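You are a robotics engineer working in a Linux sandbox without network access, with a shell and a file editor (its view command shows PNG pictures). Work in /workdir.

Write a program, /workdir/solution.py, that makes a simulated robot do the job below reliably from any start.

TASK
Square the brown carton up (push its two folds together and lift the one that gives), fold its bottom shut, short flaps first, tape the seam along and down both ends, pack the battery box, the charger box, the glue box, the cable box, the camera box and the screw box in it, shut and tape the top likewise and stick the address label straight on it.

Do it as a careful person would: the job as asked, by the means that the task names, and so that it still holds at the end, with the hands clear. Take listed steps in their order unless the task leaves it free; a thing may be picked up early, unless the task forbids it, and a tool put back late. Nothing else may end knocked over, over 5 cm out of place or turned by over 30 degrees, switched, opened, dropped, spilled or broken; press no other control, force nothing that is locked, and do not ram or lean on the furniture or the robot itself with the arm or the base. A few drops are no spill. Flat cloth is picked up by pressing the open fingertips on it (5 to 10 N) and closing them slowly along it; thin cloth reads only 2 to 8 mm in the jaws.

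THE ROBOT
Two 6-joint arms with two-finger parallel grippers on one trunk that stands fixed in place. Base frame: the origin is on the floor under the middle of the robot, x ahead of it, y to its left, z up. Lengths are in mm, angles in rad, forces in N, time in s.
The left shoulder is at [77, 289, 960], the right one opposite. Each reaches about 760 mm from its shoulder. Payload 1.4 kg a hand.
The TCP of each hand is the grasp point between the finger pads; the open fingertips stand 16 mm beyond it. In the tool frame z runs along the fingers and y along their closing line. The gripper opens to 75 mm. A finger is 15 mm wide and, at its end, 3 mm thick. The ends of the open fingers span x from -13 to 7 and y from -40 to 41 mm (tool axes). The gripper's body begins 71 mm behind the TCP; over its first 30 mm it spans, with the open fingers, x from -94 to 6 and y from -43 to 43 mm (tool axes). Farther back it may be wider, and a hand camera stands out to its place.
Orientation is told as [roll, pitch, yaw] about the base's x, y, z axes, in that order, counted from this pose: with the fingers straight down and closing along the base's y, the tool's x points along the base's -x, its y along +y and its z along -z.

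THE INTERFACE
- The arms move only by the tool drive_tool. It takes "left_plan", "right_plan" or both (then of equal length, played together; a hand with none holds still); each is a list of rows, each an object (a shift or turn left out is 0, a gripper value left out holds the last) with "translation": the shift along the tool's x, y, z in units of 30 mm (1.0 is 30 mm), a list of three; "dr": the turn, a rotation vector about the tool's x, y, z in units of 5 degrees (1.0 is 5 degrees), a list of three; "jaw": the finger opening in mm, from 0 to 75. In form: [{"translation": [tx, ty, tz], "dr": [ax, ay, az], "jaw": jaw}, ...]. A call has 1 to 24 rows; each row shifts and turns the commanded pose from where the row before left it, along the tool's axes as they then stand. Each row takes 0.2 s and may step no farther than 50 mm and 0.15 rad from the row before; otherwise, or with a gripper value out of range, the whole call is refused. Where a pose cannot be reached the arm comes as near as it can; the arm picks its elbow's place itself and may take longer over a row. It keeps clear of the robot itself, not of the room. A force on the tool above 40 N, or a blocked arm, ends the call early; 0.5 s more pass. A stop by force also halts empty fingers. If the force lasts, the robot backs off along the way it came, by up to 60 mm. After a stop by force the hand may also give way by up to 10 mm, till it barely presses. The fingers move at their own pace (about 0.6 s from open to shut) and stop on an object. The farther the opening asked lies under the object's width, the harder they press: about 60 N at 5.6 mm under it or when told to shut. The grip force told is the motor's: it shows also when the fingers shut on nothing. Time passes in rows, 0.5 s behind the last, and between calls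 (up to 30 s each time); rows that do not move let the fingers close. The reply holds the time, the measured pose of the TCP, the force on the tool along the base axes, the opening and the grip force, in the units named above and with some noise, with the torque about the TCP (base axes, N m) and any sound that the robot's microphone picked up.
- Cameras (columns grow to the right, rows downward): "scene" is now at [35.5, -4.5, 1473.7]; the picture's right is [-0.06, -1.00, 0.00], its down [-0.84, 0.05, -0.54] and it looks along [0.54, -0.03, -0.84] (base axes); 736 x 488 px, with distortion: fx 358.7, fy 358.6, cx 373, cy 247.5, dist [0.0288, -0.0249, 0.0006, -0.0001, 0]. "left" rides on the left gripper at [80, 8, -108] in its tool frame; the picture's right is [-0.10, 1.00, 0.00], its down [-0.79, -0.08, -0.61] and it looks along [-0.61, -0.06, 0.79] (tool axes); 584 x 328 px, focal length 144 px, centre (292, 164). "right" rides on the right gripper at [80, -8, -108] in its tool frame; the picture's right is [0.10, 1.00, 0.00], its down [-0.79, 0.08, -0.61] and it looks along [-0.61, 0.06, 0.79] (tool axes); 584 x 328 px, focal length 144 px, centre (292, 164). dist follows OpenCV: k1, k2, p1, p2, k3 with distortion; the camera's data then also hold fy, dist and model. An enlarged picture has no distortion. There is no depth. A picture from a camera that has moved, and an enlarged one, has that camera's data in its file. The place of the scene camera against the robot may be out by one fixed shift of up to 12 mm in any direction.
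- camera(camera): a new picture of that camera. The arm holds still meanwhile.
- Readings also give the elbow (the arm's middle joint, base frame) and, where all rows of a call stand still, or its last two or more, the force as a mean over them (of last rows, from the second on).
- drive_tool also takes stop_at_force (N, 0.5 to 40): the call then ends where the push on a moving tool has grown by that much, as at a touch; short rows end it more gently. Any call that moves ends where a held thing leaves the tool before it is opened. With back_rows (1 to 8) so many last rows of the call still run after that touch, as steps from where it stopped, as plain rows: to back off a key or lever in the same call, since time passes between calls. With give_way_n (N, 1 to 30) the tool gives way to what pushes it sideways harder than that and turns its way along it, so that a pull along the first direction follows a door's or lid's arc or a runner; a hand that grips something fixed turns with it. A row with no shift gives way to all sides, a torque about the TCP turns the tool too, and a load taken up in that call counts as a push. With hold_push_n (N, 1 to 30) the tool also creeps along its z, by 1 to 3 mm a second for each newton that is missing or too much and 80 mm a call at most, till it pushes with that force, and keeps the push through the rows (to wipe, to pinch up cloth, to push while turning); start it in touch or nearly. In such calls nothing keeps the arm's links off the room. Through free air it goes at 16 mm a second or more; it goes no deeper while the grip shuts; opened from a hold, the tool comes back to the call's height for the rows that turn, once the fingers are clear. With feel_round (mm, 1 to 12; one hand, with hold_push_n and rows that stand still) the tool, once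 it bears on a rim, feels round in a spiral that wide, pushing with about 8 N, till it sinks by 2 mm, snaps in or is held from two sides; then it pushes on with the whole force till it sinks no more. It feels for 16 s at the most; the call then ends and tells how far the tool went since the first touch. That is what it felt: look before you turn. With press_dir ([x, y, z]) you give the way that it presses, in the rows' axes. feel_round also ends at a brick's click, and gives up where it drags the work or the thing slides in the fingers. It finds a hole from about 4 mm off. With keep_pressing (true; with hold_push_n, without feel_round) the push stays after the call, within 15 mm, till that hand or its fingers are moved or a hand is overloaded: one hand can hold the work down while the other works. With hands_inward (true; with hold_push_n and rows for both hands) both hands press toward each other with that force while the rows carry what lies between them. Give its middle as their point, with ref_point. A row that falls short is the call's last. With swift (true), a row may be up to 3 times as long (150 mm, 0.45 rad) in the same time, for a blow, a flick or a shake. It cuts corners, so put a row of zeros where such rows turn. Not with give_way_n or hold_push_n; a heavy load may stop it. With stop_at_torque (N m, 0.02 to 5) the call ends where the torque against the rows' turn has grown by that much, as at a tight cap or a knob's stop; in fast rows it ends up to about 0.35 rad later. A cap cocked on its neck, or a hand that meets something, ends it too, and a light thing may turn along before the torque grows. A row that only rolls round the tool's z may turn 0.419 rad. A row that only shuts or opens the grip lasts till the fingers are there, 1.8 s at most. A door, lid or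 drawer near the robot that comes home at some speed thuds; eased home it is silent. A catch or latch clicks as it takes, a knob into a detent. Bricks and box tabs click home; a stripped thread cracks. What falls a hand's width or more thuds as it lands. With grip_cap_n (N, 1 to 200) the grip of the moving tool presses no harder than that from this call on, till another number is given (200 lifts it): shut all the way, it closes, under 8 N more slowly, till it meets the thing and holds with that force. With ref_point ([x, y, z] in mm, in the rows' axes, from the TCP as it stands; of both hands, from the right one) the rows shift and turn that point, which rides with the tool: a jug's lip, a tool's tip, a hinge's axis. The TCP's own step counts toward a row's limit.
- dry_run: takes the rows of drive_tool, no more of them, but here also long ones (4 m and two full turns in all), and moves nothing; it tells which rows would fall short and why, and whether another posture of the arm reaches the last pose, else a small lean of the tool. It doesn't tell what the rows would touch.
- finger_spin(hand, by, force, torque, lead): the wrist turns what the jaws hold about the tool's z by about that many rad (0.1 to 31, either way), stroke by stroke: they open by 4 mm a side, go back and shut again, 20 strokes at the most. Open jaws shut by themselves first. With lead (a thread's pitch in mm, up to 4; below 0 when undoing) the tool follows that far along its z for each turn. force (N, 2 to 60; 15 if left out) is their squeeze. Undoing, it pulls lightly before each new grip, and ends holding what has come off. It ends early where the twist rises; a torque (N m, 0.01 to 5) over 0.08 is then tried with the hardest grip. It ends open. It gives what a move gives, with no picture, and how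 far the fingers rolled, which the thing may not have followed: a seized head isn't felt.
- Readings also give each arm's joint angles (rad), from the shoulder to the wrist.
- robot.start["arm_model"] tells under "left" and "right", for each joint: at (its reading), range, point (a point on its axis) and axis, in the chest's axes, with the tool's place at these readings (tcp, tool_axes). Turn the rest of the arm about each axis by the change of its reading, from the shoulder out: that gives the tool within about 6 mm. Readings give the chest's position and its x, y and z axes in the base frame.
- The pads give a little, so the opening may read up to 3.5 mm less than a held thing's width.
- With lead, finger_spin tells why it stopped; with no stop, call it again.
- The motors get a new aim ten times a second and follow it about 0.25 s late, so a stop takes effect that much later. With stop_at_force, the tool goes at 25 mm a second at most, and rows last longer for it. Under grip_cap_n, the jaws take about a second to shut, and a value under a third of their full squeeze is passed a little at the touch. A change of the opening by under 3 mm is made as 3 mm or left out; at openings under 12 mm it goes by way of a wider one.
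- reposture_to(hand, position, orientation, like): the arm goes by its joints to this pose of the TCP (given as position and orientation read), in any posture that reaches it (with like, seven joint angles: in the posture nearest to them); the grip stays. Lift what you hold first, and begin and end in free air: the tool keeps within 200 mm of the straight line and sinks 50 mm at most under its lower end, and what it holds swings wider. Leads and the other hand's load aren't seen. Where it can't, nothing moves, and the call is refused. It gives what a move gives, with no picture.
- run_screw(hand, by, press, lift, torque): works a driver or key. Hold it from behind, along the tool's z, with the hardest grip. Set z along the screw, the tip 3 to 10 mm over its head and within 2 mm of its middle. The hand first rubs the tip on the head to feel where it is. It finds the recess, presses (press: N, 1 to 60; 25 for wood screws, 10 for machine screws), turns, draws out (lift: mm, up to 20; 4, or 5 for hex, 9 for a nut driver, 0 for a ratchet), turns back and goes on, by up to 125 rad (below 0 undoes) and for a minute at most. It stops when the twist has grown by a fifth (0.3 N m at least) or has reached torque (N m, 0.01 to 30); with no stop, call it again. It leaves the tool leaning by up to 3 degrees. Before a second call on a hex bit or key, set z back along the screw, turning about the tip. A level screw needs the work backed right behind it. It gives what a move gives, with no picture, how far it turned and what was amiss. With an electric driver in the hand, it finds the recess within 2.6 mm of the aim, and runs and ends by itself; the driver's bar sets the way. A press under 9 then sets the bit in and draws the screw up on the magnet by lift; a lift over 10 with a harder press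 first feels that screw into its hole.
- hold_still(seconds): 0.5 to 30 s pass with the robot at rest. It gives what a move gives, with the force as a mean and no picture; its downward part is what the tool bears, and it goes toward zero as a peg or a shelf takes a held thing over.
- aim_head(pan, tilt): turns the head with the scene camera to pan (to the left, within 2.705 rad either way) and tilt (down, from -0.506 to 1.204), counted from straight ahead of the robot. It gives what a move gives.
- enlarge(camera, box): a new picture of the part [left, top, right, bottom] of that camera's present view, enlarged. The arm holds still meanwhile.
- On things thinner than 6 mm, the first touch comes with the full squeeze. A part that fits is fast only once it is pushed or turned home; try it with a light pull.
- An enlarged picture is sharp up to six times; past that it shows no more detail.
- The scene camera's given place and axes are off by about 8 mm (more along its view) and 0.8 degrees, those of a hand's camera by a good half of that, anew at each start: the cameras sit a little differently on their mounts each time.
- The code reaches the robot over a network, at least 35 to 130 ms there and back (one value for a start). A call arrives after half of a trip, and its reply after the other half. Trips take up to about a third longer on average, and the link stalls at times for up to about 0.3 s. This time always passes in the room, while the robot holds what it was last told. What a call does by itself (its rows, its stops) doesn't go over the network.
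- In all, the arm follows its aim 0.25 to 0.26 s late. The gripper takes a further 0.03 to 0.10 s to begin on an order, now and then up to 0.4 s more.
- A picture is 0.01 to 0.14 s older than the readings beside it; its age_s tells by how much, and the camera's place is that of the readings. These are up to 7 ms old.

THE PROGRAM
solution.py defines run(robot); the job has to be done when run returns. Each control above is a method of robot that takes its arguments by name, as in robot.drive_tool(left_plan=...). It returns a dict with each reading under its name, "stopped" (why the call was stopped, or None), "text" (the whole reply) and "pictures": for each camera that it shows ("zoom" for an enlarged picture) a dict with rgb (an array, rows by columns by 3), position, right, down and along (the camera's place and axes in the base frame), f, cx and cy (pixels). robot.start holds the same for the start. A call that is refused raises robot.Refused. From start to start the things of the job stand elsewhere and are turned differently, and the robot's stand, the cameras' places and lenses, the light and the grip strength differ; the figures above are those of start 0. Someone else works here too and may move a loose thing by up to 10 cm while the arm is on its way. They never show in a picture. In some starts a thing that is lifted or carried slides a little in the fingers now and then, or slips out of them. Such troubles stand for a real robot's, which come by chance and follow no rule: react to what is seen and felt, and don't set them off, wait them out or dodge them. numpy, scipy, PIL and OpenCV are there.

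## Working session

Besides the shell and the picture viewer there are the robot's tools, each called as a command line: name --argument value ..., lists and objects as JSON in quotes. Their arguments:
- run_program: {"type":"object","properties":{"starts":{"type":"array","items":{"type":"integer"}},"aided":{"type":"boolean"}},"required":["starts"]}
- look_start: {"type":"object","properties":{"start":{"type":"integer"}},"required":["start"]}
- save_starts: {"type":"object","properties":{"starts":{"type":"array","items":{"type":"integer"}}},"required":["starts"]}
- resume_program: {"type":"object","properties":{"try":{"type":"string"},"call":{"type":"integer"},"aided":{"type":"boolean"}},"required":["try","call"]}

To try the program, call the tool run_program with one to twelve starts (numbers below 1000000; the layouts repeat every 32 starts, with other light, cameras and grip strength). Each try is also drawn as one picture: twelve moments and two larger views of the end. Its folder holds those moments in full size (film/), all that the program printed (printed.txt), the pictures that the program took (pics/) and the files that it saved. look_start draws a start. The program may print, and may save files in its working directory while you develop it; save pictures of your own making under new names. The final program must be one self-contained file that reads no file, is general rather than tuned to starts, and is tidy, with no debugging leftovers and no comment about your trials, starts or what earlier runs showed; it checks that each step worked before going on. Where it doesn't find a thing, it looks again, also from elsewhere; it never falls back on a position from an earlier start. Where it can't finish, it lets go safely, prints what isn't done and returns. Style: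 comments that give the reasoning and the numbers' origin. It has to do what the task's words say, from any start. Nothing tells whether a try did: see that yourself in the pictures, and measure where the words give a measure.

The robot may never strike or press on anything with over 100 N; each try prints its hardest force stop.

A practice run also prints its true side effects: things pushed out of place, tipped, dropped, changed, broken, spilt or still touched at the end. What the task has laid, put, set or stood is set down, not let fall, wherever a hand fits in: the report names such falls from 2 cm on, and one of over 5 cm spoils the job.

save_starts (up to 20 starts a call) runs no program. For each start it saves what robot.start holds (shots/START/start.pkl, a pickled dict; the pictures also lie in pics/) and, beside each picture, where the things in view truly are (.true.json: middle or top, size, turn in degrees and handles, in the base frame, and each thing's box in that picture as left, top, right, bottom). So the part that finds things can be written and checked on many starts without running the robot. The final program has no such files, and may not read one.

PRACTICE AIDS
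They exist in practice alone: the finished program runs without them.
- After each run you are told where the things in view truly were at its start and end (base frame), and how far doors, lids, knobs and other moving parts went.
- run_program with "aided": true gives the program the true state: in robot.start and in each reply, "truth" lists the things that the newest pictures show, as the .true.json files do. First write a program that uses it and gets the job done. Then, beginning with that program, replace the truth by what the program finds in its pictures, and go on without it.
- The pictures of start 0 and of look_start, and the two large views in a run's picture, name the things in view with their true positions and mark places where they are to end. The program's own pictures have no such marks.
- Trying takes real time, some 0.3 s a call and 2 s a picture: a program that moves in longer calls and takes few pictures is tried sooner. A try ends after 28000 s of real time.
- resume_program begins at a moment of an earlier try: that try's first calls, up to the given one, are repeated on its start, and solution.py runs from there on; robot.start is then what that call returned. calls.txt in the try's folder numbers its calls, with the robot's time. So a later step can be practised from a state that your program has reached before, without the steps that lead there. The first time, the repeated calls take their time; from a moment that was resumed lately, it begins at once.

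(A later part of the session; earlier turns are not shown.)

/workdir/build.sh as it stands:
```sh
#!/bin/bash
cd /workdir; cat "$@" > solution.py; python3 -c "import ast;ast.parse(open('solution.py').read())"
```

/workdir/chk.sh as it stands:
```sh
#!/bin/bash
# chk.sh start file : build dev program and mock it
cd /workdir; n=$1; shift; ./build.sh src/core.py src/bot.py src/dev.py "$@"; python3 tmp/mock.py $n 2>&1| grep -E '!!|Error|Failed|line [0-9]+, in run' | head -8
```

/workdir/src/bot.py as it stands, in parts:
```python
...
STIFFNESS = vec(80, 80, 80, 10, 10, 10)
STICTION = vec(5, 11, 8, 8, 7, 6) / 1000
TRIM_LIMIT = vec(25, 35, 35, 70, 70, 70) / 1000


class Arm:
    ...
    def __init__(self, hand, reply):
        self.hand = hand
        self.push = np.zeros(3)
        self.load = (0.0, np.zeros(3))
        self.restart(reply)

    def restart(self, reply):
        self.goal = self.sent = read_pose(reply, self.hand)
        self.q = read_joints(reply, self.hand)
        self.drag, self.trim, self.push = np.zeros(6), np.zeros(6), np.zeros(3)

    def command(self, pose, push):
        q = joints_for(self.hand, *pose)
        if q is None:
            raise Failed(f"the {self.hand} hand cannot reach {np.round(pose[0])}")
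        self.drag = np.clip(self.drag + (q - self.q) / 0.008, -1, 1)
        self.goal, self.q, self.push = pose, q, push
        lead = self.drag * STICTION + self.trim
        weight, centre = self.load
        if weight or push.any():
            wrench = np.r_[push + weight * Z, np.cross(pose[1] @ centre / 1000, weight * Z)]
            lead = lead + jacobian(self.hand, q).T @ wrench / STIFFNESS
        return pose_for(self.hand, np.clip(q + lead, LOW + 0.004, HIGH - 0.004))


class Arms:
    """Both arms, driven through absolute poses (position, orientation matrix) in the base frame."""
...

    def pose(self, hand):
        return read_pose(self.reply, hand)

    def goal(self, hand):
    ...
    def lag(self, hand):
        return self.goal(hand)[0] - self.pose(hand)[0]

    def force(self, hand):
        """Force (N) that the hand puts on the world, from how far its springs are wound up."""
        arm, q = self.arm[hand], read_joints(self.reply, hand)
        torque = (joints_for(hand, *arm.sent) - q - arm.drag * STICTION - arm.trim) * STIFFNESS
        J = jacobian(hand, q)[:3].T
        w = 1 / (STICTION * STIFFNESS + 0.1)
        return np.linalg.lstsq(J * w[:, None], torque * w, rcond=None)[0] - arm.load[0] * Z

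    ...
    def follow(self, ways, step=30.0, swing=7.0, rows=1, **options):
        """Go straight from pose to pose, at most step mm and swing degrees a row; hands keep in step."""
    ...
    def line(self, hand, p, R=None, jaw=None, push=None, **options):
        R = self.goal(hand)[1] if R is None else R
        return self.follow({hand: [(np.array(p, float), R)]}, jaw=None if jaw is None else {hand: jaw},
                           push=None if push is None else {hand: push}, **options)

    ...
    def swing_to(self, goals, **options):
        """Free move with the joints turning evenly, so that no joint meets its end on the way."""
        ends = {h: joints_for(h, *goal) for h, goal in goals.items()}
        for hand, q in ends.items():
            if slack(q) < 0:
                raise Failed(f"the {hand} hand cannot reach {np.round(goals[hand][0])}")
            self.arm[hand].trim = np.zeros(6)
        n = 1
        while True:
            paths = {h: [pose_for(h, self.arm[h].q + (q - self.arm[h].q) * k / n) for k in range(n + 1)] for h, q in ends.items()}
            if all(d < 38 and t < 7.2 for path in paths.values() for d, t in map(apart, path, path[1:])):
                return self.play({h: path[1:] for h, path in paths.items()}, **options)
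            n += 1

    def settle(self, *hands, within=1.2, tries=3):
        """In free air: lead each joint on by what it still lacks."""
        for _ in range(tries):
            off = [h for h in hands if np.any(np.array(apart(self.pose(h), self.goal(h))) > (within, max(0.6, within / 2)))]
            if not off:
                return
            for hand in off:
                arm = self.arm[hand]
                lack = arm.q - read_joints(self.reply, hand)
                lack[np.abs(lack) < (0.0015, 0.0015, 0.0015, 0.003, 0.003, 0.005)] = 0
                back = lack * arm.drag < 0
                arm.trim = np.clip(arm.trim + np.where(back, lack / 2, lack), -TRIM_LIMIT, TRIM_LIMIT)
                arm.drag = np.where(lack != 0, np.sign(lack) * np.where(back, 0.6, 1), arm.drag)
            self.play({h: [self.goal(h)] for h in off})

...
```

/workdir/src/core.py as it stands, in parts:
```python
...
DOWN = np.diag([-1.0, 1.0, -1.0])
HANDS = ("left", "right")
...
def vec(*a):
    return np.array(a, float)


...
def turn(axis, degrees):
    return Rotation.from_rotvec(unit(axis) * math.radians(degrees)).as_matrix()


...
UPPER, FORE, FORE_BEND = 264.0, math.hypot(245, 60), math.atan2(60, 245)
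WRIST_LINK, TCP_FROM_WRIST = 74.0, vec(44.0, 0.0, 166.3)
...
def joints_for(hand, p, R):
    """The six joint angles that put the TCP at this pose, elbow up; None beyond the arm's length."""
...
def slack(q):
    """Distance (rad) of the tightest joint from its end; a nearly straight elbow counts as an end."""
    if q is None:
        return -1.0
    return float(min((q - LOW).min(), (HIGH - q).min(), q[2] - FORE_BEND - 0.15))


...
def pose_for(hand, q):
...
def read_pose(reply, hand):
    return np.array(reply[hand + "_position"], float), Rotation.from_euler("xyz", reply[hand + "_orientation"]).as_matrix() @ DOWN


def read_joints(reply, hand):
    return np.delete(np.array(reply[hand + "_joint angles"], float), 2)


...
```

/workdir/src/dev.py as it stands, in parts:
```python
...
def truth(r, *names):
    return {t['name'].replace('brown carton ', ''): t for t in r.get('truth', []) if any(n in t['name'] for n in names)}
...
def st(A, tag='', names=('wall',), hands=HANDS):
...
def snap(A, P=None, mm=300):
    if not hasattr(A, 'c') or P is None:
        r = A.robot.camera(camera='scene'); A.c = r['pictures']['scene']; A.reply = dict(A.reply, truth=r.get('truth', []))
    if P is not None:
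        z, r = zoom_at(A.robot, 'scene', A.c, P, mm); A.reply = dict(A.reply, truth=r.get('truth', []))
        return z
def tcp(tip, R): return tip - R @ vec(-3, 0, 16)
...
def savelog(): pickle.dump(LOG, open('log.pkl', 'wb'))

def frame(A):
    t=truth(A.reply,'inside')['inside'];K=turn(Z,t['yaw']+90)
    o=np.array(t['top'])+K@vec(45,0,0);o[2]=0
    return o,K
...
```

run_program --starts '[25]' --aided true

```text
start 25: the program ran to its end; ended at 167 s after 65 calls; force stops 0; side effects: order gun is still touched; order glue is still touched; picture: runs/016_start25/film.png
truly, at the start (base frame, mm): battery box middle [387.0, 116.0, 749.0], turned -144.0 degrees; brown carton inside top [445.0, -105.0, 828.0], turned -90.0 degrees; charger box middle [601.0, 267.0, 757.0], turned 140.0 degrees; glue box middle [444.0, 211.0, 753.0], turned -178.0 degrees; cable box middle [515.0, 85.0, 752.0], turned -2.0 degrees; camera box middle [432.0, 336.0, 751.0], turned -15.0 degrees; screw box middle [550.0, 158.0, 750.0], turned -67.0 degrees; address label middle [665.0, 150.0, 815.0], turned -90.0 degrees; brown carton left bottom flap middle [400.0, -70.0, 749.0], turned to 0.0 degrees (shut 90.0, open 0.0); brown carton front bottom flap middle [396.0, -105.0, 742.0], turned to 0.0 degrees (shut 90.0, open 0.0); brown carton left wall middle [490.0, -70.0, 749.0], turned to 2.0 degrees (shut 90.0, open 0.0); brown carton back bottom flap middle [396.0, -275.0, 752.0], turned to 0.0 degrees (shut 90.0, open 0.0); brown carton back wall middle [490.0, -275.0, 752.0], turned to 178.0 degrees (shut 90.0, open 0.0); brown carton left top flap middle [580.0, -70.0, 749.0], turned to 0.0 degrees (shut 90.0, open 0.0); brown carton front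 top flap middle [584.0, -105.0, 742.0], turned to 0.0 degrees (shut 90.0, open 0.0); brown carton back top flap middle [584.0, -275.0, 752.0], turned to 0.0 degrees (shut 90.0, open 0.0)
truly, at the end (base frame, mm): brown carton middle [490.0, -105.0, 742.0], turned -90.0 degrees; battery box middle [387.0, 116.0, 749.0], turned -144.0 degrees; brown carton inside top [445.0, -105.0, 828.0], turned -90.0 degrees; charger box middle [601.0, 267.0, 757.0], turned 140.0 degrees; glue box middle [468.0, 152.0, 988.0], turned 93.0 degrees; cable box middle [515.0, 85.0, 752.0], turned -2.0 degrees; camera box middle [432.0, 336.0, 751.0], turned -15.0 degrees; screw box middle [550.0, 158.0, 750.0], turned -67.0 degrees; address label middle [665.0, 150.0, 815.0], turned -90.0 degrees; red tape gun middle [439.0, -413.0, 941.0], turned -10.0 degrees; brown carton right bottom flap middle [400.0, -310.0, 745.0], turned to -0.0 degrees (shut 90.0, open 0.0); brown carton back bottom flap middle [396.0, -275.0, 752.0], turned to 0.0 degrees (shut 90.0, open 0.0); brown carton back wall middle [490.0, -275.0, 752.0], turned to 178.0 degrees (shut 90.0, open 0.0); brown carton back top flap middle [584.0, -275.0, 752.0], turned to 0.0 degrees (shut 90.0, open 0.0); label feeder middle [691.0, 150.0, 777.0], turned -90.0 degrees; brown carton left wall middle [490.0, -70.0, 749.0], turned to 2.0 degrees (shut 90.0, open 0.0)
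truly, parts that move: brown carton left bottom flap turns from 90 (shut) to 0 (open) degrees: 0 at the start, 0 to 0 on the way, 0 at the end; brown carton front bottom flap turns from 90 (shut) to 0 (open) degrees: 0 at the start, 0 to 0 on the way, 0 at the end; brown carton left wall turns from 90 (shut) to 0 (open) degrees: 2 at the start, 2 to 2 on the way, 2 at the end; brown carton back bottom flap turns from 90 (shut) to 0 (open) degrees: 0 at the start, 0 to 0 on the way, 0 at the end; brown carton back wall turns from 90 (shut) to 0 (open) degrees: 178 at the start, 178 to 178 on the way, 178 at the end; brown carton left top flap turns from 90 (shut) to 0 (open) degrees: 0 at the start, 0 to 0 on the way, 0 at the end; brown carton front top flap turns from 90 (shut) to 0 (open) degrees: 0 at the start, 0 to 0 on the way, 0 at the end; brown carton back top flap turns from 90 (shut) to 0 (open) degrees: 0 at the start, 0 to 0 on the way, 0 at the end
{'name': 'glue box', 'centre': [444.0, 211.0, 753.0], 'size': [104.0, 30.0, 26.0], 'yaw': -178.0, 'tilt': 0, 'foot_top_z': [740.0, 766.0]} {'name': 'red tape gun', 'centre': [499.0, -573.0, 769.0], 'size': [307.0, 125.0, 58.0], 'yaw': 5.0, 'tilt': 0, 'foot_top_z': [740.0, 798.0], 'handles': [[407.0, -598.0, 769.0]]}
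grip t=11 l:p[443 211 763] lag[ 1  0 -1] F[0 0 0] w27.6 r:p[ 406 -598  766] lag[1 0 3] F[0 0 2] w21.9 |glue box [444.0, 216.0, 753.0] -179.0 0|red tape gun [498.0, -565.0, 769.0] 7.0 0
lift t=13 l:p[444 210 908] lag[0 1 4] F[0 0 1] w27.4 r:p[ 408 -602  906] lag[-1  4 13] F[1 0 4] w21.9 |glue box [444.0, 216.0, 897.0] -179.0 0|red tape gun [499.0, -570.0, 905.0] 8.0 1
 right t 13.3 p [ 407.8 -602.4  905.6] rpy [-0.92  1.43  5.1 ] F [-8.1, 5.8, -6.7] w 21.9 59.5 None []
[-0.17, 0.4, -0.02]
CAL 9
```

```bash
cd /workdir; cat > tmp/ancal.py <<'E'
import sys,pickle;sys.path.insert(0,'src')
from core import *
np.set_printoptions(precision=2,suppress=True,linewidth=200)
def load(run,first=9):
    L=pickle.load(open(f'runs/{run}/log.pkl','rb'));D={'left':[],'right':[]}
    for i,(s,r,ok) in enumerate(L):
        if i<first-1: continue
        T={t['name']:t for t in r['truth']}
        for h in D:
            q=read_joints(r,h);qp=read_joints(L[i-1][1],h)
            t=T.get('red tape gun') if h=='right' else max((t for k,t in T.items() if 'box' in k),key=lambda t:t['centre'][2])
            if t: D[h].append((q,qp,t,read_pose(r,h)))
    return D
if __name__=='__main__':
  D=load(sys.argv[1])
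  for h in D:
    for q,qp,t,(p,R) in D[h][:14]:
        c=np.array(t['centre']);print(h,q,R.T@(c-p),R.T@(np.array(t['handles'][0])-p) if 'handles' in t else '',t['tilt'],round(math.degrees(math.acos(-R[2,2]))))
E
python3 tmp/ancal.py 016_start25
```

```text
left [0.2  0.69 1.19 1.28 1.57 0.24] [-0.7   5.55 11.31]  0 1
left [-0.3   0.36  1.71  0.81  1.63  0.57] [ 6.06 -2.67 14.47]  15 15
left [-0.07  0.43  1.51  1.28  1.46 -0.65] [-0.82  0.95  9.67]  11 8
left [0.61 0.4  1.26 1.04 2.01 0.18] [ 6.75  7.03 19.17]  35 35
left [0.96 0.06 2.01 0.25 2.24 0.7 ] [ 7.11 15.23 23.  ]  58 58
left [ 0.2  -0.52  2.48  0.46  1.77  0.32] [ 6.53  4.19 19.3 ]  43 43
left [ 0.44  0.75  1.06  0.93  1.51 -1.22] [10.73 -3.54 15.76]  22 23
left [ 0.72  0.2   1.81  0.87  1.6  -0.26] [10.75  8.19 14.25]  15 15
left [-0.29  0.07  2.09  0.41  1.13  0.07] [ 4.45 -0.95 17.77]  41 41
left [-0.05  0.04  2.71 -0.65  0.82 -0.26] [10.14  7.07 18.56]  70 68
left [0.49 0.44 1.36 0.47 2.04 0.23] [11.85  6.17 23.47]  54 55
left [ 0.7  -0.35  2.38  0.19  1.67 -0.04] [16.68  8.89 19.11]  52 53
left [-0.28 -0.3   2.18  0.71  1.77  0.07] [10.34 -5.62 20.16]  32 33
left [1.01 0.47 1.62 1.18 2.32 0.89] [ 1.97 11.57 25.43]  45 43
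right [-0.64  1.03  0.58  1.53  1.6  -0.73] [-93.7   24.13  -2.13] [-1.35  2.24 -2.47] 1 2
right [-0.43  0.14  1.74  0.79  1.62  0.19] [-86.97  21.5   -0.45] [ 5.51 -0.29 -2.08] 26 28
right [-0.92 -0.    1.99  1.04  0.8  -0.38] [-90.36  22.11  -0.3 ] [ 3.28  1.6  -0.59] 45 45
right [-0.93  0.13  1.59  1.16  0.95 -1.16] [-92.19  23.6   -2.04] [ 0.64  3.72 -0.54] 39 38
right [-0.73  0.33  1.64  0.82  0.73 -0.06] [-90.59  18.46  -2.34] [ 2.85 -1.76 -2.24] 51 51
right [-0.04  0.45  1.24  1.35  2.23  0.27] [-90.41  22.5   -2.94] [ 1.63 -0.14 -4.38] 38 38
right [-0.59  0.28  1.61  0.86  1.49 -0.36] [-89.24  24.66   0.01] [ 3.66  3.87 -2.62] 21 22
right [-0.08  0.57  1.49  1.17  2.3  -0.  ] [-91.68  22.85  -2.89] [ 1.14 -0.66 -4.4 ] 42 42
right [ 0.07 -0.16  1.87  1.15  1.93  0.3 ] [-89.24  21.82  -1.31] [ 2.66 -0.7  -3.79] 25 26
right [-0.16  0.54  1.41  1.22  2.04 -0.64] [-95.08  24.19  -4.96] [-2.27  1.04 -5.6 ] 26 27
right [-0.25  0.19  1.83  1.04  1.62 -0.1 ] [-91.16  23.17  -1.8 ] [ 1.61  0.93 -3.79] 5 5
right [0.01 0.22 1.66 0.95 2.23 0.36] [-88.79  21.96  -1.87] [ 2.78 -0.93 -4.18] 40 41
right [-0.07  0.03  2.15  0.76  2.27 -0.36] [-92.06  25.96  -3.7 ] [-0.5   2.94 -4.84] 41 41
right [ 0.14 -0.02  2.19  0.14  2.4  -0.23] [-88.52  25.01  -0.98] [ 2.62  0.82 -2.93] 62 63
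```

```bash
cd /workdir; cat > tmp/fitcal.py <<'E'
import sys;sys.path.insert(0,'tmp')
from ancal import *
def grav(h,q):
    # potential-energy gradient for rough masses
    def U(q):
        p,R=pose_for(h,q);pitch=q[1]+q[2]-math.pi/2+q[3];fore=q[1]+q[2]-FORE_BEND
        e=UPPER*math.cos(q[1]);w=e+FORE*math.cos(fore);w2=w-WRIST_LINK*math.sin(pitch)
        return 9.81e-3*(1.2*e/2+1.0*(e+w)/2+0.4*(w+w2)/2+0.7*(p-R@vec(0,0,110))[2])
    return np.array([(U(q+d)-U(q-d))/2e-4 for d in np.eye(6)*1e-4])
def fit(h,D,terms):
    G=[grav(h,q) for q,*_ in D]
    def res(x,pr=True):
        out=[]
        for (q,qp,t,_),g in zip(D,G):
            dq=x[:6]/1000
            if 'g' in terms: dq=dq-x[12:18]/1000*g
            if 'b' in terms: dq=dq-x[18:24]/1000*np.sign(q-qp)
            if 's' in terms: dq=dq+x[24:30]/1000*(q-vec(0,.3,1.6,.8,1.57,0))
            if 'G' in terms: dq=dq-x[33:39]/1000*np.tanh(g*20)
            p,R=pose_for(h,q+dq)
            if 'p' in terms: p=p+x[30:33]
            out+=list(p+R@x[6:9]-t['centre'])
            if 'handles' in t: out+=list(p+R@x[9:12]-t['handles'][0])
        return np.r_[out,x*0.003] if pr else np.array(out)
    s=least_squares(res,np.zeros(39));x=s.x
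    print(h,terms,'rms %.2f'%res(x,False).std(),'d',x[:6].round(0),'c',x[6:12].round(1),*(f'{k} {x[a:a+(3 if k=="p" else 6)].round(1)}' for k,a in (('g',12),('b',18),('s',24),('p',30),('G',33)) if k in terms))
if __name__=='__main__':
  D=load(sys.argv[1])
  for h in D:
    print(len(D[h]))
    for terms in ('','g','b','s','p','G','gb','gs','gbs','gbspG'): fit(h,D[h],terms)
E
python3 tmp/fitcal.py 016_start25
```

```text
51
left  rms 3.81 d [-11.  14. -25.  52.  -7.   0.] c [ 4.4  1.5 22.2  0.   0.   0. ]
left g rms 3.26 d [-13.  37. -63.  64. -10.   0.] c [ 5.2  1.1 23.5 -0.   0.  -0. ] g [ -0.   -2.6   4.1  37.9  13.8 -53.1]
left b rms 3.32 d [-10.  23. -33.  57.  -7.  -3.] c [ 4.4  1.3 20.7  0.  -0.  -0. ] b [ 7.8 -0.4 -3.8  0.8 -1.4 -8.7]
left s rms 2.26 d [ -7.  40. -53.  72. -19.  -3.] c [ 3.1  1.4 17.4 -0.  -0.  -0. ] s [-37.4 -38.9  -7.4 -19.2 -22.8  -4.5]
left p rms 1.44 d [ -0.  -5.  -0.  74. -18.  -0.] c [ 2.7  0.4 12.4  0.   0.   0. ] p [17.2  3.2 -5.6]
left G rms 3.63 d [-13.   6. -14.  49. -11.  -2.] c [ 5.6  1.6 24.2  0.  -0.  -0. ] G [ -0.    3.3 -14.   14.6   5.2  -7.2]
left gb rms 2.75 d [-13.  49. -73.  63. -12.   0.] c [ 5.1  1.4 21.2  0.  -0.   0. ] g [ 0.  -3.6  6.5 25.9 17.2 80.3] b [  8.3  -2.7  -1.7  -0.8  -2.5 -12.5]
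left gs rms 2.07 d [ -8.  11. -90.  67. -19.   2.] c [ 4.4  1.5 21.2  0.   0.  -0. ] g [  0.    2.   10.8   2.4  14.9 205.7] s [-37.6 -35.2  -2.8 -26.  -34.    0.1]
left gbs rms 2.02 d [ -8.  22. -89.  66. -20.   1.] c [ 4.2  1.6 20.7 -0.  -0.   0. ] g [ -0.    0.6  10.6   3.5  10.9 210.8] b [  0.8  -1.4  -0.6  -0.3  -0.8 -18.1] s [-36.2 -30.   -4.1 -23.1 -32.5 -10. ]
left gbspG rms 1.26 d [ -1.  -1.   6.  49. -21.   2.] c [ 6.   0.7 16.2  0.  -0.  -0. ] g [ 0.  -1.1  0.1 28.3 40.7  0. ] b [ 1.8 -1.2 -0.8 -0.7  1.9  4.5] s [  3.8   9.7  -0.7   9.    1.8 -13.7] p [17.7  3.4  1. ] G [ 0.  -1.   6.1  3.8  2.4  4.9]
51
right  rms 6.86 d [ 9.  5.  1. 20.  3.  0.] c [-92.8  19.8  15.   -3.7  -1.6  -4.2]
right g rms 6.53 d [14. 60. -9. 45.  7. -6.] c [-91.9  18.3  13.2  -2.3  -2.1  -4.4] g [  0.   -6.7  -4.6  18.6 -16.4  74.2]
right b rms 6.80 d [ 7.  9. -7. 26.  4. -1.] c [-92.   21.   14.8  -2.9  -0.5  -4.1] b [ 3.5 -4.1 -1.8  2.8  3.1  2.2]
right s rms 6.53 d [  9.  15. -17.  36.   5.   1.] c [-91.1  19.   13.3  -1.8  -2.   -5. ] s [ -7.7 -45.9 -12.  -20.8  -1.8  -3.2]
right p rms 6.55 d [-12. -16.  12.  37.  -1.  -2.] c [-89.5  18.9  10.2  -0.6  -3.7  -8.3] p [13.3  4.4 -5.6]
right G rms 6.81 d [ 9.  2. -3. 24.  2.  3.] c [-91.4  19.9  16.7  -2.4  -1.8  -2.8] G [-0.   1.8 -2.7  8.4  5.1 -0.2]
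right gb rms 6.35 d [12. 84.  7. 55.  2.  6.] c [-90.7  19.2  11.3  -1.2  -2.4  -5.7] g [ -0.   -8.9 -12.4  31.8 -39.6  95.9] b [ 5.1 -6.2  1.7  0.7  3.9  0.1]
right gs rms 6.48 d [ 10. 128. -18.  32.  16.   3.] c [-86.9  20.4  11.2   2.4  -1.   -7.1] g [  0.  -16.5  -3.6  14.4 117.4  21.1] s [ -8.2  41.3 -15.4 -12.1  50.5  -8.6]
right gbs rms 6.28 d [  11.  270. -102.   55.   12.    5.] c [-85.9  20.9  10.2   3.5  -0.8  -7.2] g [  0.  -39.   12.5 -17.6  93.4  78.9] b [ 5.3 -9.1 -0.  -0.8  5.2 -0.9] s [ -3.4 169.2 -13.9 -33.   51.  -11.4]
right gbspG rms 6.21 d [  2. 112.  -1.  41.  12.  -7.] c [-83.4  20.5   9.9   5.9  -1.3  -7.6] g [  0.  -35.9   2.7   3.  167.7  89.5] b [ 4.6 -8.7  1.2  1.4  4.4  1.3] s [ 21.5 169.  -13.6 -17.5  69.1   1.3] p [13.1  2.9  2.9] G [ -0.  112.  -16.4  -0.9  -1.7   4.8]
```

```bash
cd /workdir; cat > tmp/fit2.py <<'E'
import sys;sys.path.insert(0,'tmp')
from fitcal import *
D=load(sys.argv[1])
R_=[(q,qp,dict(centre=t['handles'][0]),P) for q,qp,t,P in D['right']]
for terms in ('','p','pg','pb','pG','ps'): fit('right',R_,terms)
for terms in ('pg','pb','pG','ps'): fit('left',D['left'],terms)
print([np.round(P[1].T@(np.array(t['centre'])-t['handles'][0]))[2] for q,qp,t,P in D['right']])
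print([np.round(P[1].T@(np.array(t['centre'])-t['handles'][0]))[1] for q,qp,t,P in D['right']])
E
python3 tmp/fit2.py 016_start25 | sed 's/np.float64//g'
```

```text
right  rms 1.42 d [ 5.  6.  0. 18. -5. -0.] c [-3.1 -1.6 -4.5  0.   0.   0. ]
right p rms 1.20 d [-10.   3.   6.  21. -12.  -1.] c [-2.3 -3.2 -5.7  0.  -0.  -0. ] p [ 5.   4.1 -0.4]
right pg rms 1.18 d [-11.  -9.  -7.  15. -13.  -1.] c [-1.4 -3.2 -4.6  0.  -0.  -0. ] g [-0.   1.   4.3  3.6 15.4 57.9] p [5.4 4.1 0.4]
right pb rms 1.08 d [ -9.   5.  -2.  20. -10.  -2.] c [-1.2 -2.6 -5.5 -0.  -0.   0. ] b [ 2.   1.1 -0.6  1.7  0.3 10.2] p [ 4.   4.3 -1. ]
right pG rms 1.19 d [-10.   1.   2.  22. -13.   1.] c [-2.4 -3.4 -5.6  0.   0.   0. ] p [ 4.8  4.1 -0.7] G [-0.   1.3  2.1  0.2 -3.6 11.6]
right ps rms 1.17 d [-10.  -1.   1.  18. -19.   2.] c [ 0.4 -4.4 -5.4 -0.  -0.  -0. ] s [ -0.6   1.7  -3.5 -10.6  -3.7 -64.9] p [ 5.3  3.9 -1.6]
left pg rms 1.36 d [ -1. -18.  -1.  63. -19.  -1.] c [ 4.5  0.4 14.7  0.  -0.  -0. ] g [ -0.    1.1   1.6  14.8  23.7 146.3] p [17.2  2.9 -3.7]
left pb rms 1.37 d [  0.  -6.  -1.  72. -19.   2.] c [ 2.7  0.6 12.7  0.   0.   0. ] b [ 1.6 -1.6 -0.7  0.   2.2  6.7] p [16.8  3.5 -6. ]
left pG rms 1.35 d [  0.  -2.   1.  66. -20.  -2.] c [ 3.8  0.5 14.  -0.  -0.   0. ] p [17.1  3.5 -2.9] G [-0.  -2.   0.9  6.6  2.2 10.4]
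left ps rms 1.39 d [  0.  -8.  -2.  70. -20.   1.] c [ 3.6  0.7 12.1  0.  -0.  -0. ] s [ -2.    1.2  -2.3  -4.5   1.9 -23.1] p [17.1  3.1 -7.3]
[(0.0), (2.0), (0.0), (-2.0), (-0.0), (1.0), (3.0), (2.0), (2.0), (1.0), (2.0), (2.0), (1.0), (2.0), (1.0), (0.0), (12.0), (14.0), (12.0), (13.0), (12.0), (11.0), (14.0), (14.0), (14.0), (20.0), (21.0), (21.0), (29.0), (29.0), (30.0), (34.0), (35.0), (33.0), (35.0), (33.0), (34.0), (35.0), (34.0), (32.0), (34.0), (41.0), (41.0), (40.0), (41.0), (41.0), (41.0), (48.0), (48.0), (47.0), (48.0)]
[(22.0), (22.0), (21.0), (20.0), (20.0), (23.0), (21.0), (24.0), (23.0), (23.0), (22.0), (23.0), (23.0), (24.0), (24.0), (21.0), (22.0), (24.0), (23.0), (24.0), (23.0), (20.0), (22.0), (24.0), (22.0), (21.0), (22.0), (24.0), (22.0), (22.0), (23.0), (24.0), (22.0), (21.0), (24.0), (22.0), (21.0), (22.0), (21.0), (22.0), (21.0), (24.0), (22.0), (24.0), (21.0), (24.0), (20.0), (23.0), (23.0), (23.0), (21.0)]
```

```bash
cd /workdir
python3 - <<'E'
s=open('src/bot.py').read()
s=s.replace('''        self.load = (0.0, np.zeros(3))
        self.restart(reply)

    def restart(self, reply):
        self.goal = self.sent = read_pose(reply, self.hand)
        self.q = read_joints(reply, self.hand)
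''','''        self.load = (0.0, np.zeros(3))
        self.zero, self.base = np.zeros(6), np.zeros(3)
        self.restart(reply)

    def place(self, q):
        """Where the tool truly is at these joint readings."""
        p, R = pose_for(self.hand, q + self.zero)
        return p + self.base, R

    def joints(self, p, R):
        """The joint readings at which the tool truly has this pose."""
        q = joints_for(self.hand, p - self.base, R)
        return None if q is None else q - self.zero

    def restart(self, reply):
        self.sent = read_pose(reply, self.hand)
        self.q = joints_for(self.hand, *self.sent)
        self.goal = self.place(self.q)
''')
s=s.replace("        q = joints_for(self.hand, *pose)\n        if q is None","        q = self.joints(*pose)\n        if q is None")
s=s.replace('''    def pose(self, hand):
        return read_pose(self.reply, hand)
''','''    def joints(self, hand):
        """The TCP reads finer than the joint angles do, so these are worked out from it."""
        q = joints_for(hand, *read_pose(self.reply, hand))
        coarse = read_joints(self.reply, hand)
        return q if q is not None and np.abs(q - coarse).max() < 0.004 else coarse

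    def pose(self, hand):
        return self.arm[hand].place(self.joints(hand))

    def reach(self, hand, p, R):
        return slack(self.arm[hand].joints(p, R))
''')
s=s.replace("ends = {h: joints_for(h, *goal) for h, goal in goals.items()}","ends = {h: self.arm[h].joints(*goal) for h, goal in goals.items()}")
s=s.replace("paths = {h: [pose_for(h, self.arm[h].q +","paths = {h: [self.arm[h].place(self.arm[h].q +")
s=s.replace('''        return q if q is not None and np.abs(q - coarse).max() < 0.004 else coarse
''','''        return q if q is not None and np.abs(q - coarse).max() < 0.004 else coarse
''')
# keep it simple: joint readings are the finer ones
s=s.replace('''    def joints(self, hand):
        """The TCP reads finer than the joint angles do, so these are worked out from it."""
        q = joints_for(hand, *read_pose(self.reply, hand))
        coarse = read_joints(self.reply, hand)
        return q if q is not None and np.abs(q - coarse).max() < 0.004 else coarse

    def pose(self, hand):
        return self.arm[hand].place(self.joints(hand))
''','''    def pose(self, hand):
        return self.arm[hand].place(read_joints(self.reply, hand))
''')
s=s.replace('''        self.q = joints_for(self.hand, *self.sent)
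''','''        self.q = read_joints(reply, self.hand)
''')
open('src/bot.py','w').write(s)
d=open('src/dev.py').read()
d+='''
CAL={25:{'left':((0,-5,0,74,-18,0),(17.2,3.2,-5.6)),'right':((-10,3,6,21,-12,-1),(5,4.1,-.4))}}
def arms(robot,start=25):
    A=Arms(robot)
    for h,(d,p) in CAL[start].items():
        A.arm[h].zero=vec(*d)/1000;A.arm[h].base=vec(*p);A.arm[h].restart(A.reply)
    return A
def tip(A,h): p,R=A.pose(h); return p+R@vec(-3,0,16)
'''
open('src/dev.py','w').write(d)
E
cat > tmp/e5.py <<'E'
def run(robot):
    A=arms(robot)
    C=vec(490,-150,800)
    RL=turn(Y,-34)@turn(X,-25)@turn(Z,-90)@DOWN; RR=turn(Y,-15)@turn(X,28)@DOWN
    A.swing_to({'left':(vec(400,100,900),DOWN),'right':(tcp(vec(490,-415,830),RR),RR)},jaw={'left':0,'right':0})
    snap(A,C,350)
    o,K=frame(A);P=lambda y,z,x=0:o+K@vec(x,y,z)
    A.swing_to({'left':(tcp(P(-25,800,-160),RL),RL)})
    A.follow({'left':[(tcp(P(-25,765,-160),RL),RL)],'right':[(tcp(P(-310,760),RR),RR)]})
    A.settle(*HANDS)
    A.follow({'left':[(tcp(P(-25,736,-160),RL),RL)],'right':[(tcp(P(-310,736),RR),RR)]},step=4);st(A,'table')
    zl=tip(A,'left')[2];zr=tip(A,'right')[2];print(zl,zr)
    A.line('left',tcp(P(-25,zl+6,-160),RL));A.settle('left')
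    A.line('left',tcp(P(-25,zl+6,-131),RL),step=4);st(A,'in',('wall','inside'));print(tip(A,'left'))
    A.line('left',tcp(P(-25,zl+3,-131),RL),push=vec(2,0,-12),rows=5);st(A,'press',('wall','inside'));print(tip(A,'left'))
    o,K=frame(A)
    A.line('right',tcp(P(-310,zr),RR),RR,step=10)
    A.line('right',tcp(P(-290,zr),RR),RR,push=2*Y,step=4);st(A,'in',('wall','inside'))
    def at(th,f=1):
        t=math.radians(th)
        fold=P(-120-172*math.cos(t),zr+4+172*math.sin(t))
        tp=fold+RR[:,2]*min(8+th/3,25)
        A.line('right',tcp(tp,RR),RR,push=f*vec(0,2.5 if th<30 else 1,1.5*math.cos(t)),step=6);st(A,th,('left wall','inside','left bottom'),['right'])
    for th in [5,10,15,20,30,40,50,60,70,80,90]: at(th)
    snap(A,C,350)
    for th in [80,70,60,50]: at(th,0)
    savelog()
E
./chk.sh 25 tmp/e5.py
```

```text
(no output)
```

run_program --starts '[25]' --aided true

```text
start 25: the program ran to its end; ended at 44 s after 32 calls; force stops 0; side effects: none; picture: runs/017_start25/film.png
truly, at the start (base frame, mm): battery box middle [387.0, 116.0, 749.0], turned -144.0 degrees; brown carton inside top [445.0, -105.0, 828.0], turned -90.0 degrees; charger box middle [601.0, 267.0, 757.0], turned 140.0 degrees; glue box middle [444.0, 211.0, 753.0], turned -178.0 degrees; cable box middle [515.0, 85.0, 752.0], turned -2.0 degrees; camera box middle [432.0, 336.0, 751.0], turned -15.0 degrees; screw box middle [550.0, 158.0, 750.0], turned -67.0 degrees; address label middle [665.0, 150.0, 815.0], turned -90.0 degrees; brown carton left bottom flap middle [400.0, -70.0, 749.0], turned to 0.0 degrees (shut 90.0, open 0.0); brown carton front bottom flap middle [396.0, -105.0, 742.0], turned to 0.0 degrees (shut 90.0, open 0.0);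 brown carton left wall middle [490.0, -70.0, 749.0], turned to 2.0 degrees (shut 90.0, open 0.0); brown carton back bottom flap middle [396.0, -275.0, 752.0], turned to 0.0 degrees (shut 90.0, open 0.0); brown carton back wall middle [490.0, -275.0, 752.0], turned to 178.0 degrees (shut 90.0, open 0.0); brown carton left top flap middle [580.0, -70.0, 749.0], turned to 0.0 degrees (shut 90.0, open 0.0); brown carton front top flap middle [584.0, -105.0, 742.0], turned to 0.0 degrees (shut 90.0, open 0.0); brown carton back top flap middle [584.0, -275.0, 752.0], turned to 0.0 degrees (shut 90.0, open 0.0)
truly, at the end (base frame, mm): brown carton middle [505.0, -67.0, 742.0], turned -81.0 degrees; battery box middle [387.0, 116.0, 749.0], turned -144.0 degrees; brown carton inside top [461.0, -74.0, 829.0], turned -81.0 degrees; charger box middle [601.0, 267.0, 757.0], turned 140.0 degrees; glue box middle [444.0, 211.0, 753.0], turned -178.0 degrees; cable box middle [515.0, 86.0, 752.0], turned -2.0 degrees; camera box middle [432.0, 336.0, 751.0], turned -15.0 degrees; screw box middle [550.0, 158.0, 750.0], turned -67.0 degrees; address label middle [665.0, 150.0, 815.0], turned -90.0 degrees; brown carton front bottom flap middle [412.0, -81.0, 742.0], turned to -0.2 degrees (shut 90.0, open 0.0); brown carton left bottom flap middle [411.0, -46.0, 748.0], turned to 0.5 degrees (shut 90.0, open 0.0); brown carton right bottom flap middle [447.0, -283.0, 745.0], turned to 0.4 degrees (shut 90.0, open 0.0); brown carton back bottom flap middle [438.0, -249.0, 752.0], turned to -0.1 degrees (shut 90.0, open 0.0); brown carton back wall middle [531.0, -235.0, 752.0], turned to 178.0 degrees (shut 90.0, open 0.0); brown carton left wall middle [500.0, -32.0, 749.0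], turned to 2.0 degrees (shut 90.0, open 0.0); brown carton back top flap middle [623.0, -221.0, 752.0], turned to -0.1 degrees (shut 90.0, open 0.0)
truly, parts that move: brown carton left bottom flap turns from 90 (shut) to 0 (open) degrees: 0 at the start, 0 to 0.5 on the way, 0.5 at the end; brown carton front bottom flap turns from 90 (shut) to 0 (open) degrees: 0 at the start, -0.2 to 0.1 on the way, -0.2 at the end; brown carton left wall turns from 90 (shut) to 0 (open) degrees: 2 at the start, 2 to 2 on the way, 2 at the end; brown carton back bottom flap turns from 90 (shut) to 0 (open) degrees: 0 at the start, -0.1 to 0 on the way, -0.1 at the end; brown carton back wall turns from 90 (shut) to 0 (open) degrees: 178 at the start, 178 to 178 on the way, 178 at the end; brown carton left top flap turns from 90 (shut) to 0 (open) degrees: 0 at the start, 0 to 0 on the way, 0 at the end; brown carton front top flap turns from 90 (shut) to 0 (open) degrees: 0 at the start, 0 to 0.4 on the way, 0.4 at the end; brown carton back top flap turns from 90 (shut) to 0 (open) degrees: 0 at the start, -0.1 to 0 on the way, -0.1 at the end
table t=13 l:p[ 322 -119  756] lag[ 1 -1 -9] F[ 3 -3 -4] w0.0 r:p[ 486 -423  755] lag[-2  0 -6] F[ 0  0 -2] w0.0 |back wall 178|left wall 2
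744.7624223225927 741.9141551760954
in t=17 l:p[ 353 -123  769] lag[-1  3 -7] F[ 1 -1 -1] w0.0 r:p[ 486 -423  755] lag[-2  0 -6] F[ 0  0 -2] w0.0 |inside [447.0, -105.0, 829.0] -90.0 |left wall 2|back wall 178
[ 360.13 -133.04  758.33]
press t=19 l:p[ 349 -124  764] lag[ 2  3 -6] F[  3  -1 -13] w0.0 r:p[ 486 -423  755] lag[-2  0 -6] F[ 0  0 -2] w0.0 |inside [447.0, -105.0, 828.0] -90.0 |left wall 2|back wall 178
[ 356.57 -133.29  753.49]
in t=21 l:p[ 349 -124  764] lag[ 2  3 -6] F[  3  -1 -13] w0.0 r:p[ 488 -400  756] lag[-2 -3 -1] F[0 1 0] w0.0 |inside [447.0, -105.0, 828.0] -90.0 |back wall 178|left wall 2
5 t=22 r:p[ 487 -398  758] lag[ 1 -1  8] F[-1  2  3] w0.0 |inside [447.0, -105.0, 829.0] -90.0 |left B 0|left wall 2
10 t=24 r:p[ 488 -397  770] lag[0 1 9] F[-1  2  3] w0.0 |inside [439.0, -104.0, 837.0] -90.0 |left B 0|left wall 2
15 t=25 r:p[ 490 -396  785] lag[-2  4  7] F[-1  3  3] w0.0 |inside [430.0, -104.0, 844.0] -89.0 |left B 0|left wall 2
20 t=26 r:p[ 492 -393  799] lag[-3  6  6] F[0 3 2] w0.0 |inside [421.0, -103.0, 851.0] -88.0 |left B 0|left wall 2
30 t=28 r:p[ 494 -388  822] lag[-4 15  8] F[0 4 2] w0.0 |inside [403.0, -102.0, 861.0] -87.0 |left B 0|left wall 2
40 t=29 r:p[ 501 -376  846] lag[-11  22   5] F[-1  5  1] w0.0 |inside [381.0, -99.0, 867.0] -83.0 |left B 0|left wall 2
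50 t=31 r:p[ 490 -329  867] lag[ 1 -2  3] F[0 0 2] w0.0 |inside [461.0, -74.0, 829.0] -81.0 |left B 0|left wall 2
60 t=32 r:p[ 492 -302  885] lag[ 0 -5  1] F[0 0 1] w0.0 |inside [461.0, -74.0, 829.0] -81.0 |left B 0|left wall 2
70 t=34 r:p[ 490 -274  897] lag[ 1 -6  2] F[0 0 0] w0.0 |inside [461.0, -74.0, 829.0] -81.0 |left B 0|left wall 2
80 t=36 r:p[ 491 -245  903] lag[ 0 -6  3] F[0 0 1] w0.0 |inside [461.0, -74.0, 829.0] -81.0 |left B 0|left wall 2
90 t=37 r:p[ 491 -215  908] lag[ 0 -6  2] F[0 0 0] w0.0 |inside [461.0, -74.0, 829.0] -81.0 |left B 0|left wall 2
80 t=39 r:p[ 492 -249  907] lag[ 0 -1  0] F[0 0 0] w0.0 |inside [461.0, -74.0, 829.0] -81.0 |left B 0|left wall 2
70 t=40 r:p[ 492 -279  898] lag[ 0 -1  1] F[0 0 0] w0.0 |inside [461.0, -74.0, 829.0] -81.0 |left B 0|left wall 2
60 t=42 r:p[ 491 -307  886] lag[0 0 1] F[0 0 0] w0.0 |inside [461.0, -74.0, 829.0] -81.0 |left B 0|left wall 2
50 t=44 r:p[ 492 -332  869] lag[-1  1  1] F[0 0 0] w0.0 |inside [461.0, -74.0, 829.0] -81.0 |left B 0|left wall 2
```

```bash
cd /workdir; cat > tmp/jl.py <<'E'
import sys,pickle;sys.path.insert(0,'src')
from core import *
np.set_printoptions(precision=1,suppress=True,linewidth=200)
L=pickle.load(open(f'runs/{sys.argv[1]}/log.pkl','rb'));h=sys.argv[2]
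pq=pc=None
for i,(s,r,ok) in enumerate(L[int(sys.argv[3]):int(sys.argv[4])]):
    q=read_joints(r,h);c=joints_for(h,*s[h])
    if pq is not None: print(r['t'],'dcmd',((c-pc)*1000).round(0),'dq',((q-pq)*1000).round(0),'cmd-q',((c-q)*1000).round(0),read_pose(r,h)[0])
    pq,pc=q,c
E
python3 tmp/jl.py 017_start25 left 1 14
```

```text
8.2 dcmd [   0.   88.   20. -108.    0.   -0.] dq [   0.   84.   22. -111.    2.   -5.] cmd-q [  2.  17.   2. -10.   6.  -8.] [ 310.4 -133.9  789.4]
9.0 dcmd [-10.   6. -16.  -0.   0.   0.] dq [-4.  9. -1. -2.  2. -5.] cmd-q [ -4.  13. -12.  -8.   4.  -3.] [ 312.3 -131.6  786. ]
9.8 dcmd [  0. -19.  -8.   0. -13.  -0.] dq [ -1.  -2. -14.  -5.  -4.  -2.] cmd-q [-3. -4. -6. -3. -5. -1.] [ 315.1 -138.2  791.7]
10.6 dcmd [ 7. -0. 17. 15.  0.  0.] dq [ 5.  0.  1.  7. -1. -2.] cmd-q [-1. -4. 10.  5. -4.  1.] [ 312.2 -137.5  790.2]
12.8 dcmd [  0.  98.   5. -96.   0.  -0.] dq [  0.  52.  16. -60.   8.   2.] cmd-q [ -1.  42.  -1. -31. -12.  -1.] [ 312.  -132.9  768.9]
13.6 dcmd [  0. -64.   0.  57.   0.   0.] dq [ 0. -5. -2.  7.  0.  0.] cmd-q [ -1. -17.   2.  20. -12.  -1.] [ 312.  -133.2  770.6]
14.3 dcmd [ -8. -10. -14.   9.  -9.   0.] dq [ -4.  -5.  -5.  21. -10.  -2.] cmd-q [ -4. -22.  -7.   8. -11.   1.] [ 311.6 -132.4  771.3]
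15.1 dcmd [  0.  -5.  11. -19.  13.  13.] dq [-1. -6.  0. -3.  2.  9.] cmd-q [ -3. -21.   4.  -8.  -0.   5.] [ 312.7 -134.2  774.7]
17.3 dcmd [-65.  51. -69.  22. -50. -61.] dq [-63.  14. -56.   7. -44. -49.] cmd-q [-5. 17. -9.  7. -6. -8.] [ 342.8 -136.4  781.7]
18.9 dcmd [-11.  80.  42. 118. -45.  24.] dq [  1.   7.   0.   3. -16.   4.] cmd-q [-17.  89.  33. 122. -35.  12.] [ 339.4 -137.   776.6]
19.7 dcmd [0. 0. 0. 0. 0. 0.] dq [0. 0. 0. 0. 0. 0.] cmd-q [-17.  89.  33. 122. -35.  12.] [ 339.3 -136.9  776.6]
21.3 dcmd [0. 0. 0. 0. 0. 0.] dq [0. 0. 0. 0. 0. 0.] cmd-q [-17.  89.  33. 122. -35.  12.] [ 339.4 -136.9  776.6]
```

```bash
cd /workdir; cat > tmp/fr2.py <<'E'
import sys,pickle;sys.path.insert(0,'tmp')
from fitcal import *
np.set_printoptions(precision=1,suppress=True,linewidth=200)
L=pickle.load(open(f'runs/{sys.argv[1]}/log.pkl','rb'))
for h in HANDS:
    Q=np.array([read_joints(r,h) for s,r,ok in L]);C=np.array([joints_for(h,*s[h]) for s,r,ok in L])
    G=np.array([grav(h,q) for q in Q])[9:];dq=(Q[9:]-Q[8:-1]);e=(C-Q)[9:]*1000
    for j in range(6):
        m=np.abs(dq[:,j])>0.05;s=np.sign(dq[m,j]);g=G[m,j]
        M=np.c_[s,s*np.abs(g),np.ones_like(s),g,dq[m,j]]
        x=np.linalg.lstsq(M,e[m,j],rcond=None)[0]
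        print(h,j,'n',m.sum(),'g %.1f..%.1f'%(g.min(),g.max()),'s,s|g|,1,g,dq',x,'res %.1f'%(e[m,j]-M@x).std(),'mean fr %.1f'%(e[m,j]*s).mean(),'sd %.1f'%(e[m,j]*s).std())
    j=1;o=np.argsort(G[:,j]);print(np.c_[G[o,j],dq[o,j]*100,e[o,j]].T.round(0).astype(int)[:,::2])
E
python3 tmp/fr2.py 016_start25
```

```text
left 0 n 50 g -0.0..0.0 s,s|g|,1,g,dq [ 4.4e+00  1.5e+11 -2.1e-01 -2.8e+11 -2.1e+00] res 4.0 mean fr 3.2 sd 4.1
left 1 n 45 g -9.6..-1.0 s,s|g|,1,g,dq [5.  1.2 0.  0.5 3.6] res 3.9 mean fr 11.7 sd 4.8
left 2 n 46 g -4.8..-3.0 s,s|g|,1,g,dq [-3.   2.7 -5.6 -0.6  3.2] res 4.4 mean fr 9.4 sd 5.7
left 3 n 50 g -0.8..0.3 s,s|g|,1,g,dq [10.8  0.4 -2.5  3.6  2.8] res 6.9 mean fr 12.9 sd 7.9
left 4 n 49 g -0.3..0.3 s,s|g|,1,g,dq [ 8.4  5.6 -0.6 12.6  2.8] res 3.5 mean fr 11.1 sd 4.4
left 5 n 49 g -0.2..0.2 s,s|g|,1,g,dq [  8.1 -16.7   1.   19.2   0.6] res 5.2 mean fr 8.1 sd 5.5
[[-10  -8  -7  -7  -7  -6  -6  -6  -5  -5  -5  -5  -5  -5  -5  -4  -4  -3  -3  -3  -2  -2  -2  -2  -1]
 [112  81  46  -3  77 -33  41  60   3  25  -7 -56 -34  -2 -12  52 -44  -4   8 -32 -41   5  -8 -37 -60]
 [  8  16  12 -20  11 -18  15  17  12  14 -19 -16 -14 -10 -11  12 -14  -9   0 -10 -12   3 -12 -16  -9]]
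right 0 n 42 g -0.0..0.0 s,s|g|,1,g,dq [ 6.1e+00  4.2e+09 -2.2e+00  1.2e+10 -1.1e+00] res 2.9 mean fr 5.5 sd 3.6
right 1 n 45 g -8.2..-0.7 s,s|g|,1,g,dq [  9.3   1.2 -20.5   0.8   0. ] res 3.9 mean fr 12.2 sd 23.2
right 2 n 47 g -4.5..-3.2 s,s|g|,1,g,dq [9.3 0.4 4.2 5.3 0. ] res 5.0 mean fr 13.6 sd 16.7
right 3 n 45 g -0.7..0.5 s,s|g|,1,g,dq [ 17.5  16.  -51.   75.7 -14.7] res 11.9 mean fr 22.7 sd 59.4
right 4 n 48 g -0.3..0.3 s,s|g|,1,g,dq [ -1.3  11.1 -25.1 154.3  21.4] res 17.0 mean fr 34.2 sd 33.6
right 5 n 44 g -0.2..0.2 s,s|g|,1,g,dq [   9.3    7.6   -0.4 -110.    -3.6] res 5.7 mean fr 10.2 sd 17.2
[[ -8  -7  -7  -6  -6  -6  -6  -5  -5  -5  -5  -4  -4  -4  -4  -4  -4  -4  -4  -4  -3  -3  -3  -2  -1]
 [ 43  29  12  20 -17  10  12  23  14 -89 -35  18  16   5  15  -6  14  39   7  24 -29 -49 -73 -96 -54]
 [ -3  -6  -7  -9 -42 -16 -10 -17 -12 -40 -42 -12  -3 -19 -14 -36  -4 -14  -7 -10 -38 -34 -33 -36 -30]]
```

```bash
cd /workdir; python3 - <<'E'
s=open('src/bot.py').read()
s=s.replace('''STICTION = vec(5, 11, 8, 8, 7, 6) / 1000
TRIM_LIMIT = vec(25, 35, 35, 70, 70, 70) / 1000
''','''TRIM_LIMIT = vec(20, 30, 30, 60, 60, 60) / 1000


def stiction(q):
    """The shoulder's friction grows with the load, that is with how far out the wrist is."""
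    out = UPPER * math.sin(q[1]) + FORE * math.sin(q[1] + q[2] - FORE_BEND)
    return vec(4.5, 3.5 + 0.029 * abs(out), 9, 10, 9, 8) / 1000
''')
s=s.replace("self.drag, self.trim, self.push = np.zeros(6), np.zeros(6), np.zeros(3)","self.drag, self.trim, self.push = np.zeros(6), np.zeros((2, 6)), np.zeros(3)")
s=s.replace('''    def command(self, pose, push):''','''    def lead(self):
        """How far each joint's command runs ahead for friction; trim corrects it for either way."""
        return self.drag * stiction(self.q) + (self.trim[0] * (1 - self.drag) + self.trim[1] * (1 + self.drag)) / 2

    def command(self, pose, push):''')
s=s.replace("lead = self.drag * STICTION + self.trim\n","lead = self.lead()\n")
s=s.replace("self.drag + (q - self.q) / 0.008","self.drag + (q - self.q) / 0.003")
s=s.replace("- q - arm.drag * STICTION - arm.trim)","- q - arm.lead())")
s=s.replace("w = 1 / (STICTION * STIFFNESS + 0.1)","w = 1 / (stiction(q) * STIFFNESS + 0.1)")
s=s.replace("self.arm[hand].trim = np.zeros(6)","self.arm[hand].trim[:] = 0")
s=s.replace('''                back = lack * arm.drag < 0
                arm.trim = np.clip(arm.trim + np.where(back, lack / 2, lack), -TRIM_LIMIT, TRIM_LIMIT)
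                arm.drag = np.where(lack != 0, np.sign(lack) * np.where(back, 0.6, 1), arm.drag)
''','''                onward = lack * arm.drag > 0.9 * np.abs(lack)
                arm.trim += np.where(onward, lack, 0) * np.array([lack < 0, lack > 0])
                arm.trim = np.clip(arm.trim, -TRIM_LIMIT, TRIM_LIMIT)
                arm.drag = np.where(lack != 0, np.sign(lack), arm.drag)
''')
s=s.replace("def settle(self, *hands, within=1.2, tries=3)","def settle(self, *hands, within=1.5, tries=4)")
open('src/bot.py','w').write(s)
s=open('tmp/e5.py').read()
s=s.replace('''    A.line('left',tcp(P(-25,zl+6,-160),RL));A.settle('left')
    A.line('left',tcp(P(-25,zl+6,-131),RL),step=4);st(A,'in',('wall','inside'));print(tip(A,'left'))
''','''    A.line('left',tcp(P(-25,zl+6,-150),RL));print(A.lag('left'));A.settle('left');print(A.lag('left'))
    A.line('left',tcp(P(-25,zl+6,-131),RL),step=4);print(A.lag('left'));A.settle('left');st(A,'in',('wall','inside'));print(tip(A,'left'))
''')
s=s.replace("at(th)\n    snap","\n        at(th)\n        if th>10 and truth(A.reply,'left wall')['left wall']['now']<4: return savelog()\n    snap")
open('tmp/e5.py','w').write(s)
E
./chk.sh 25 tmp/e5.py
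```

```text
(no output)
```

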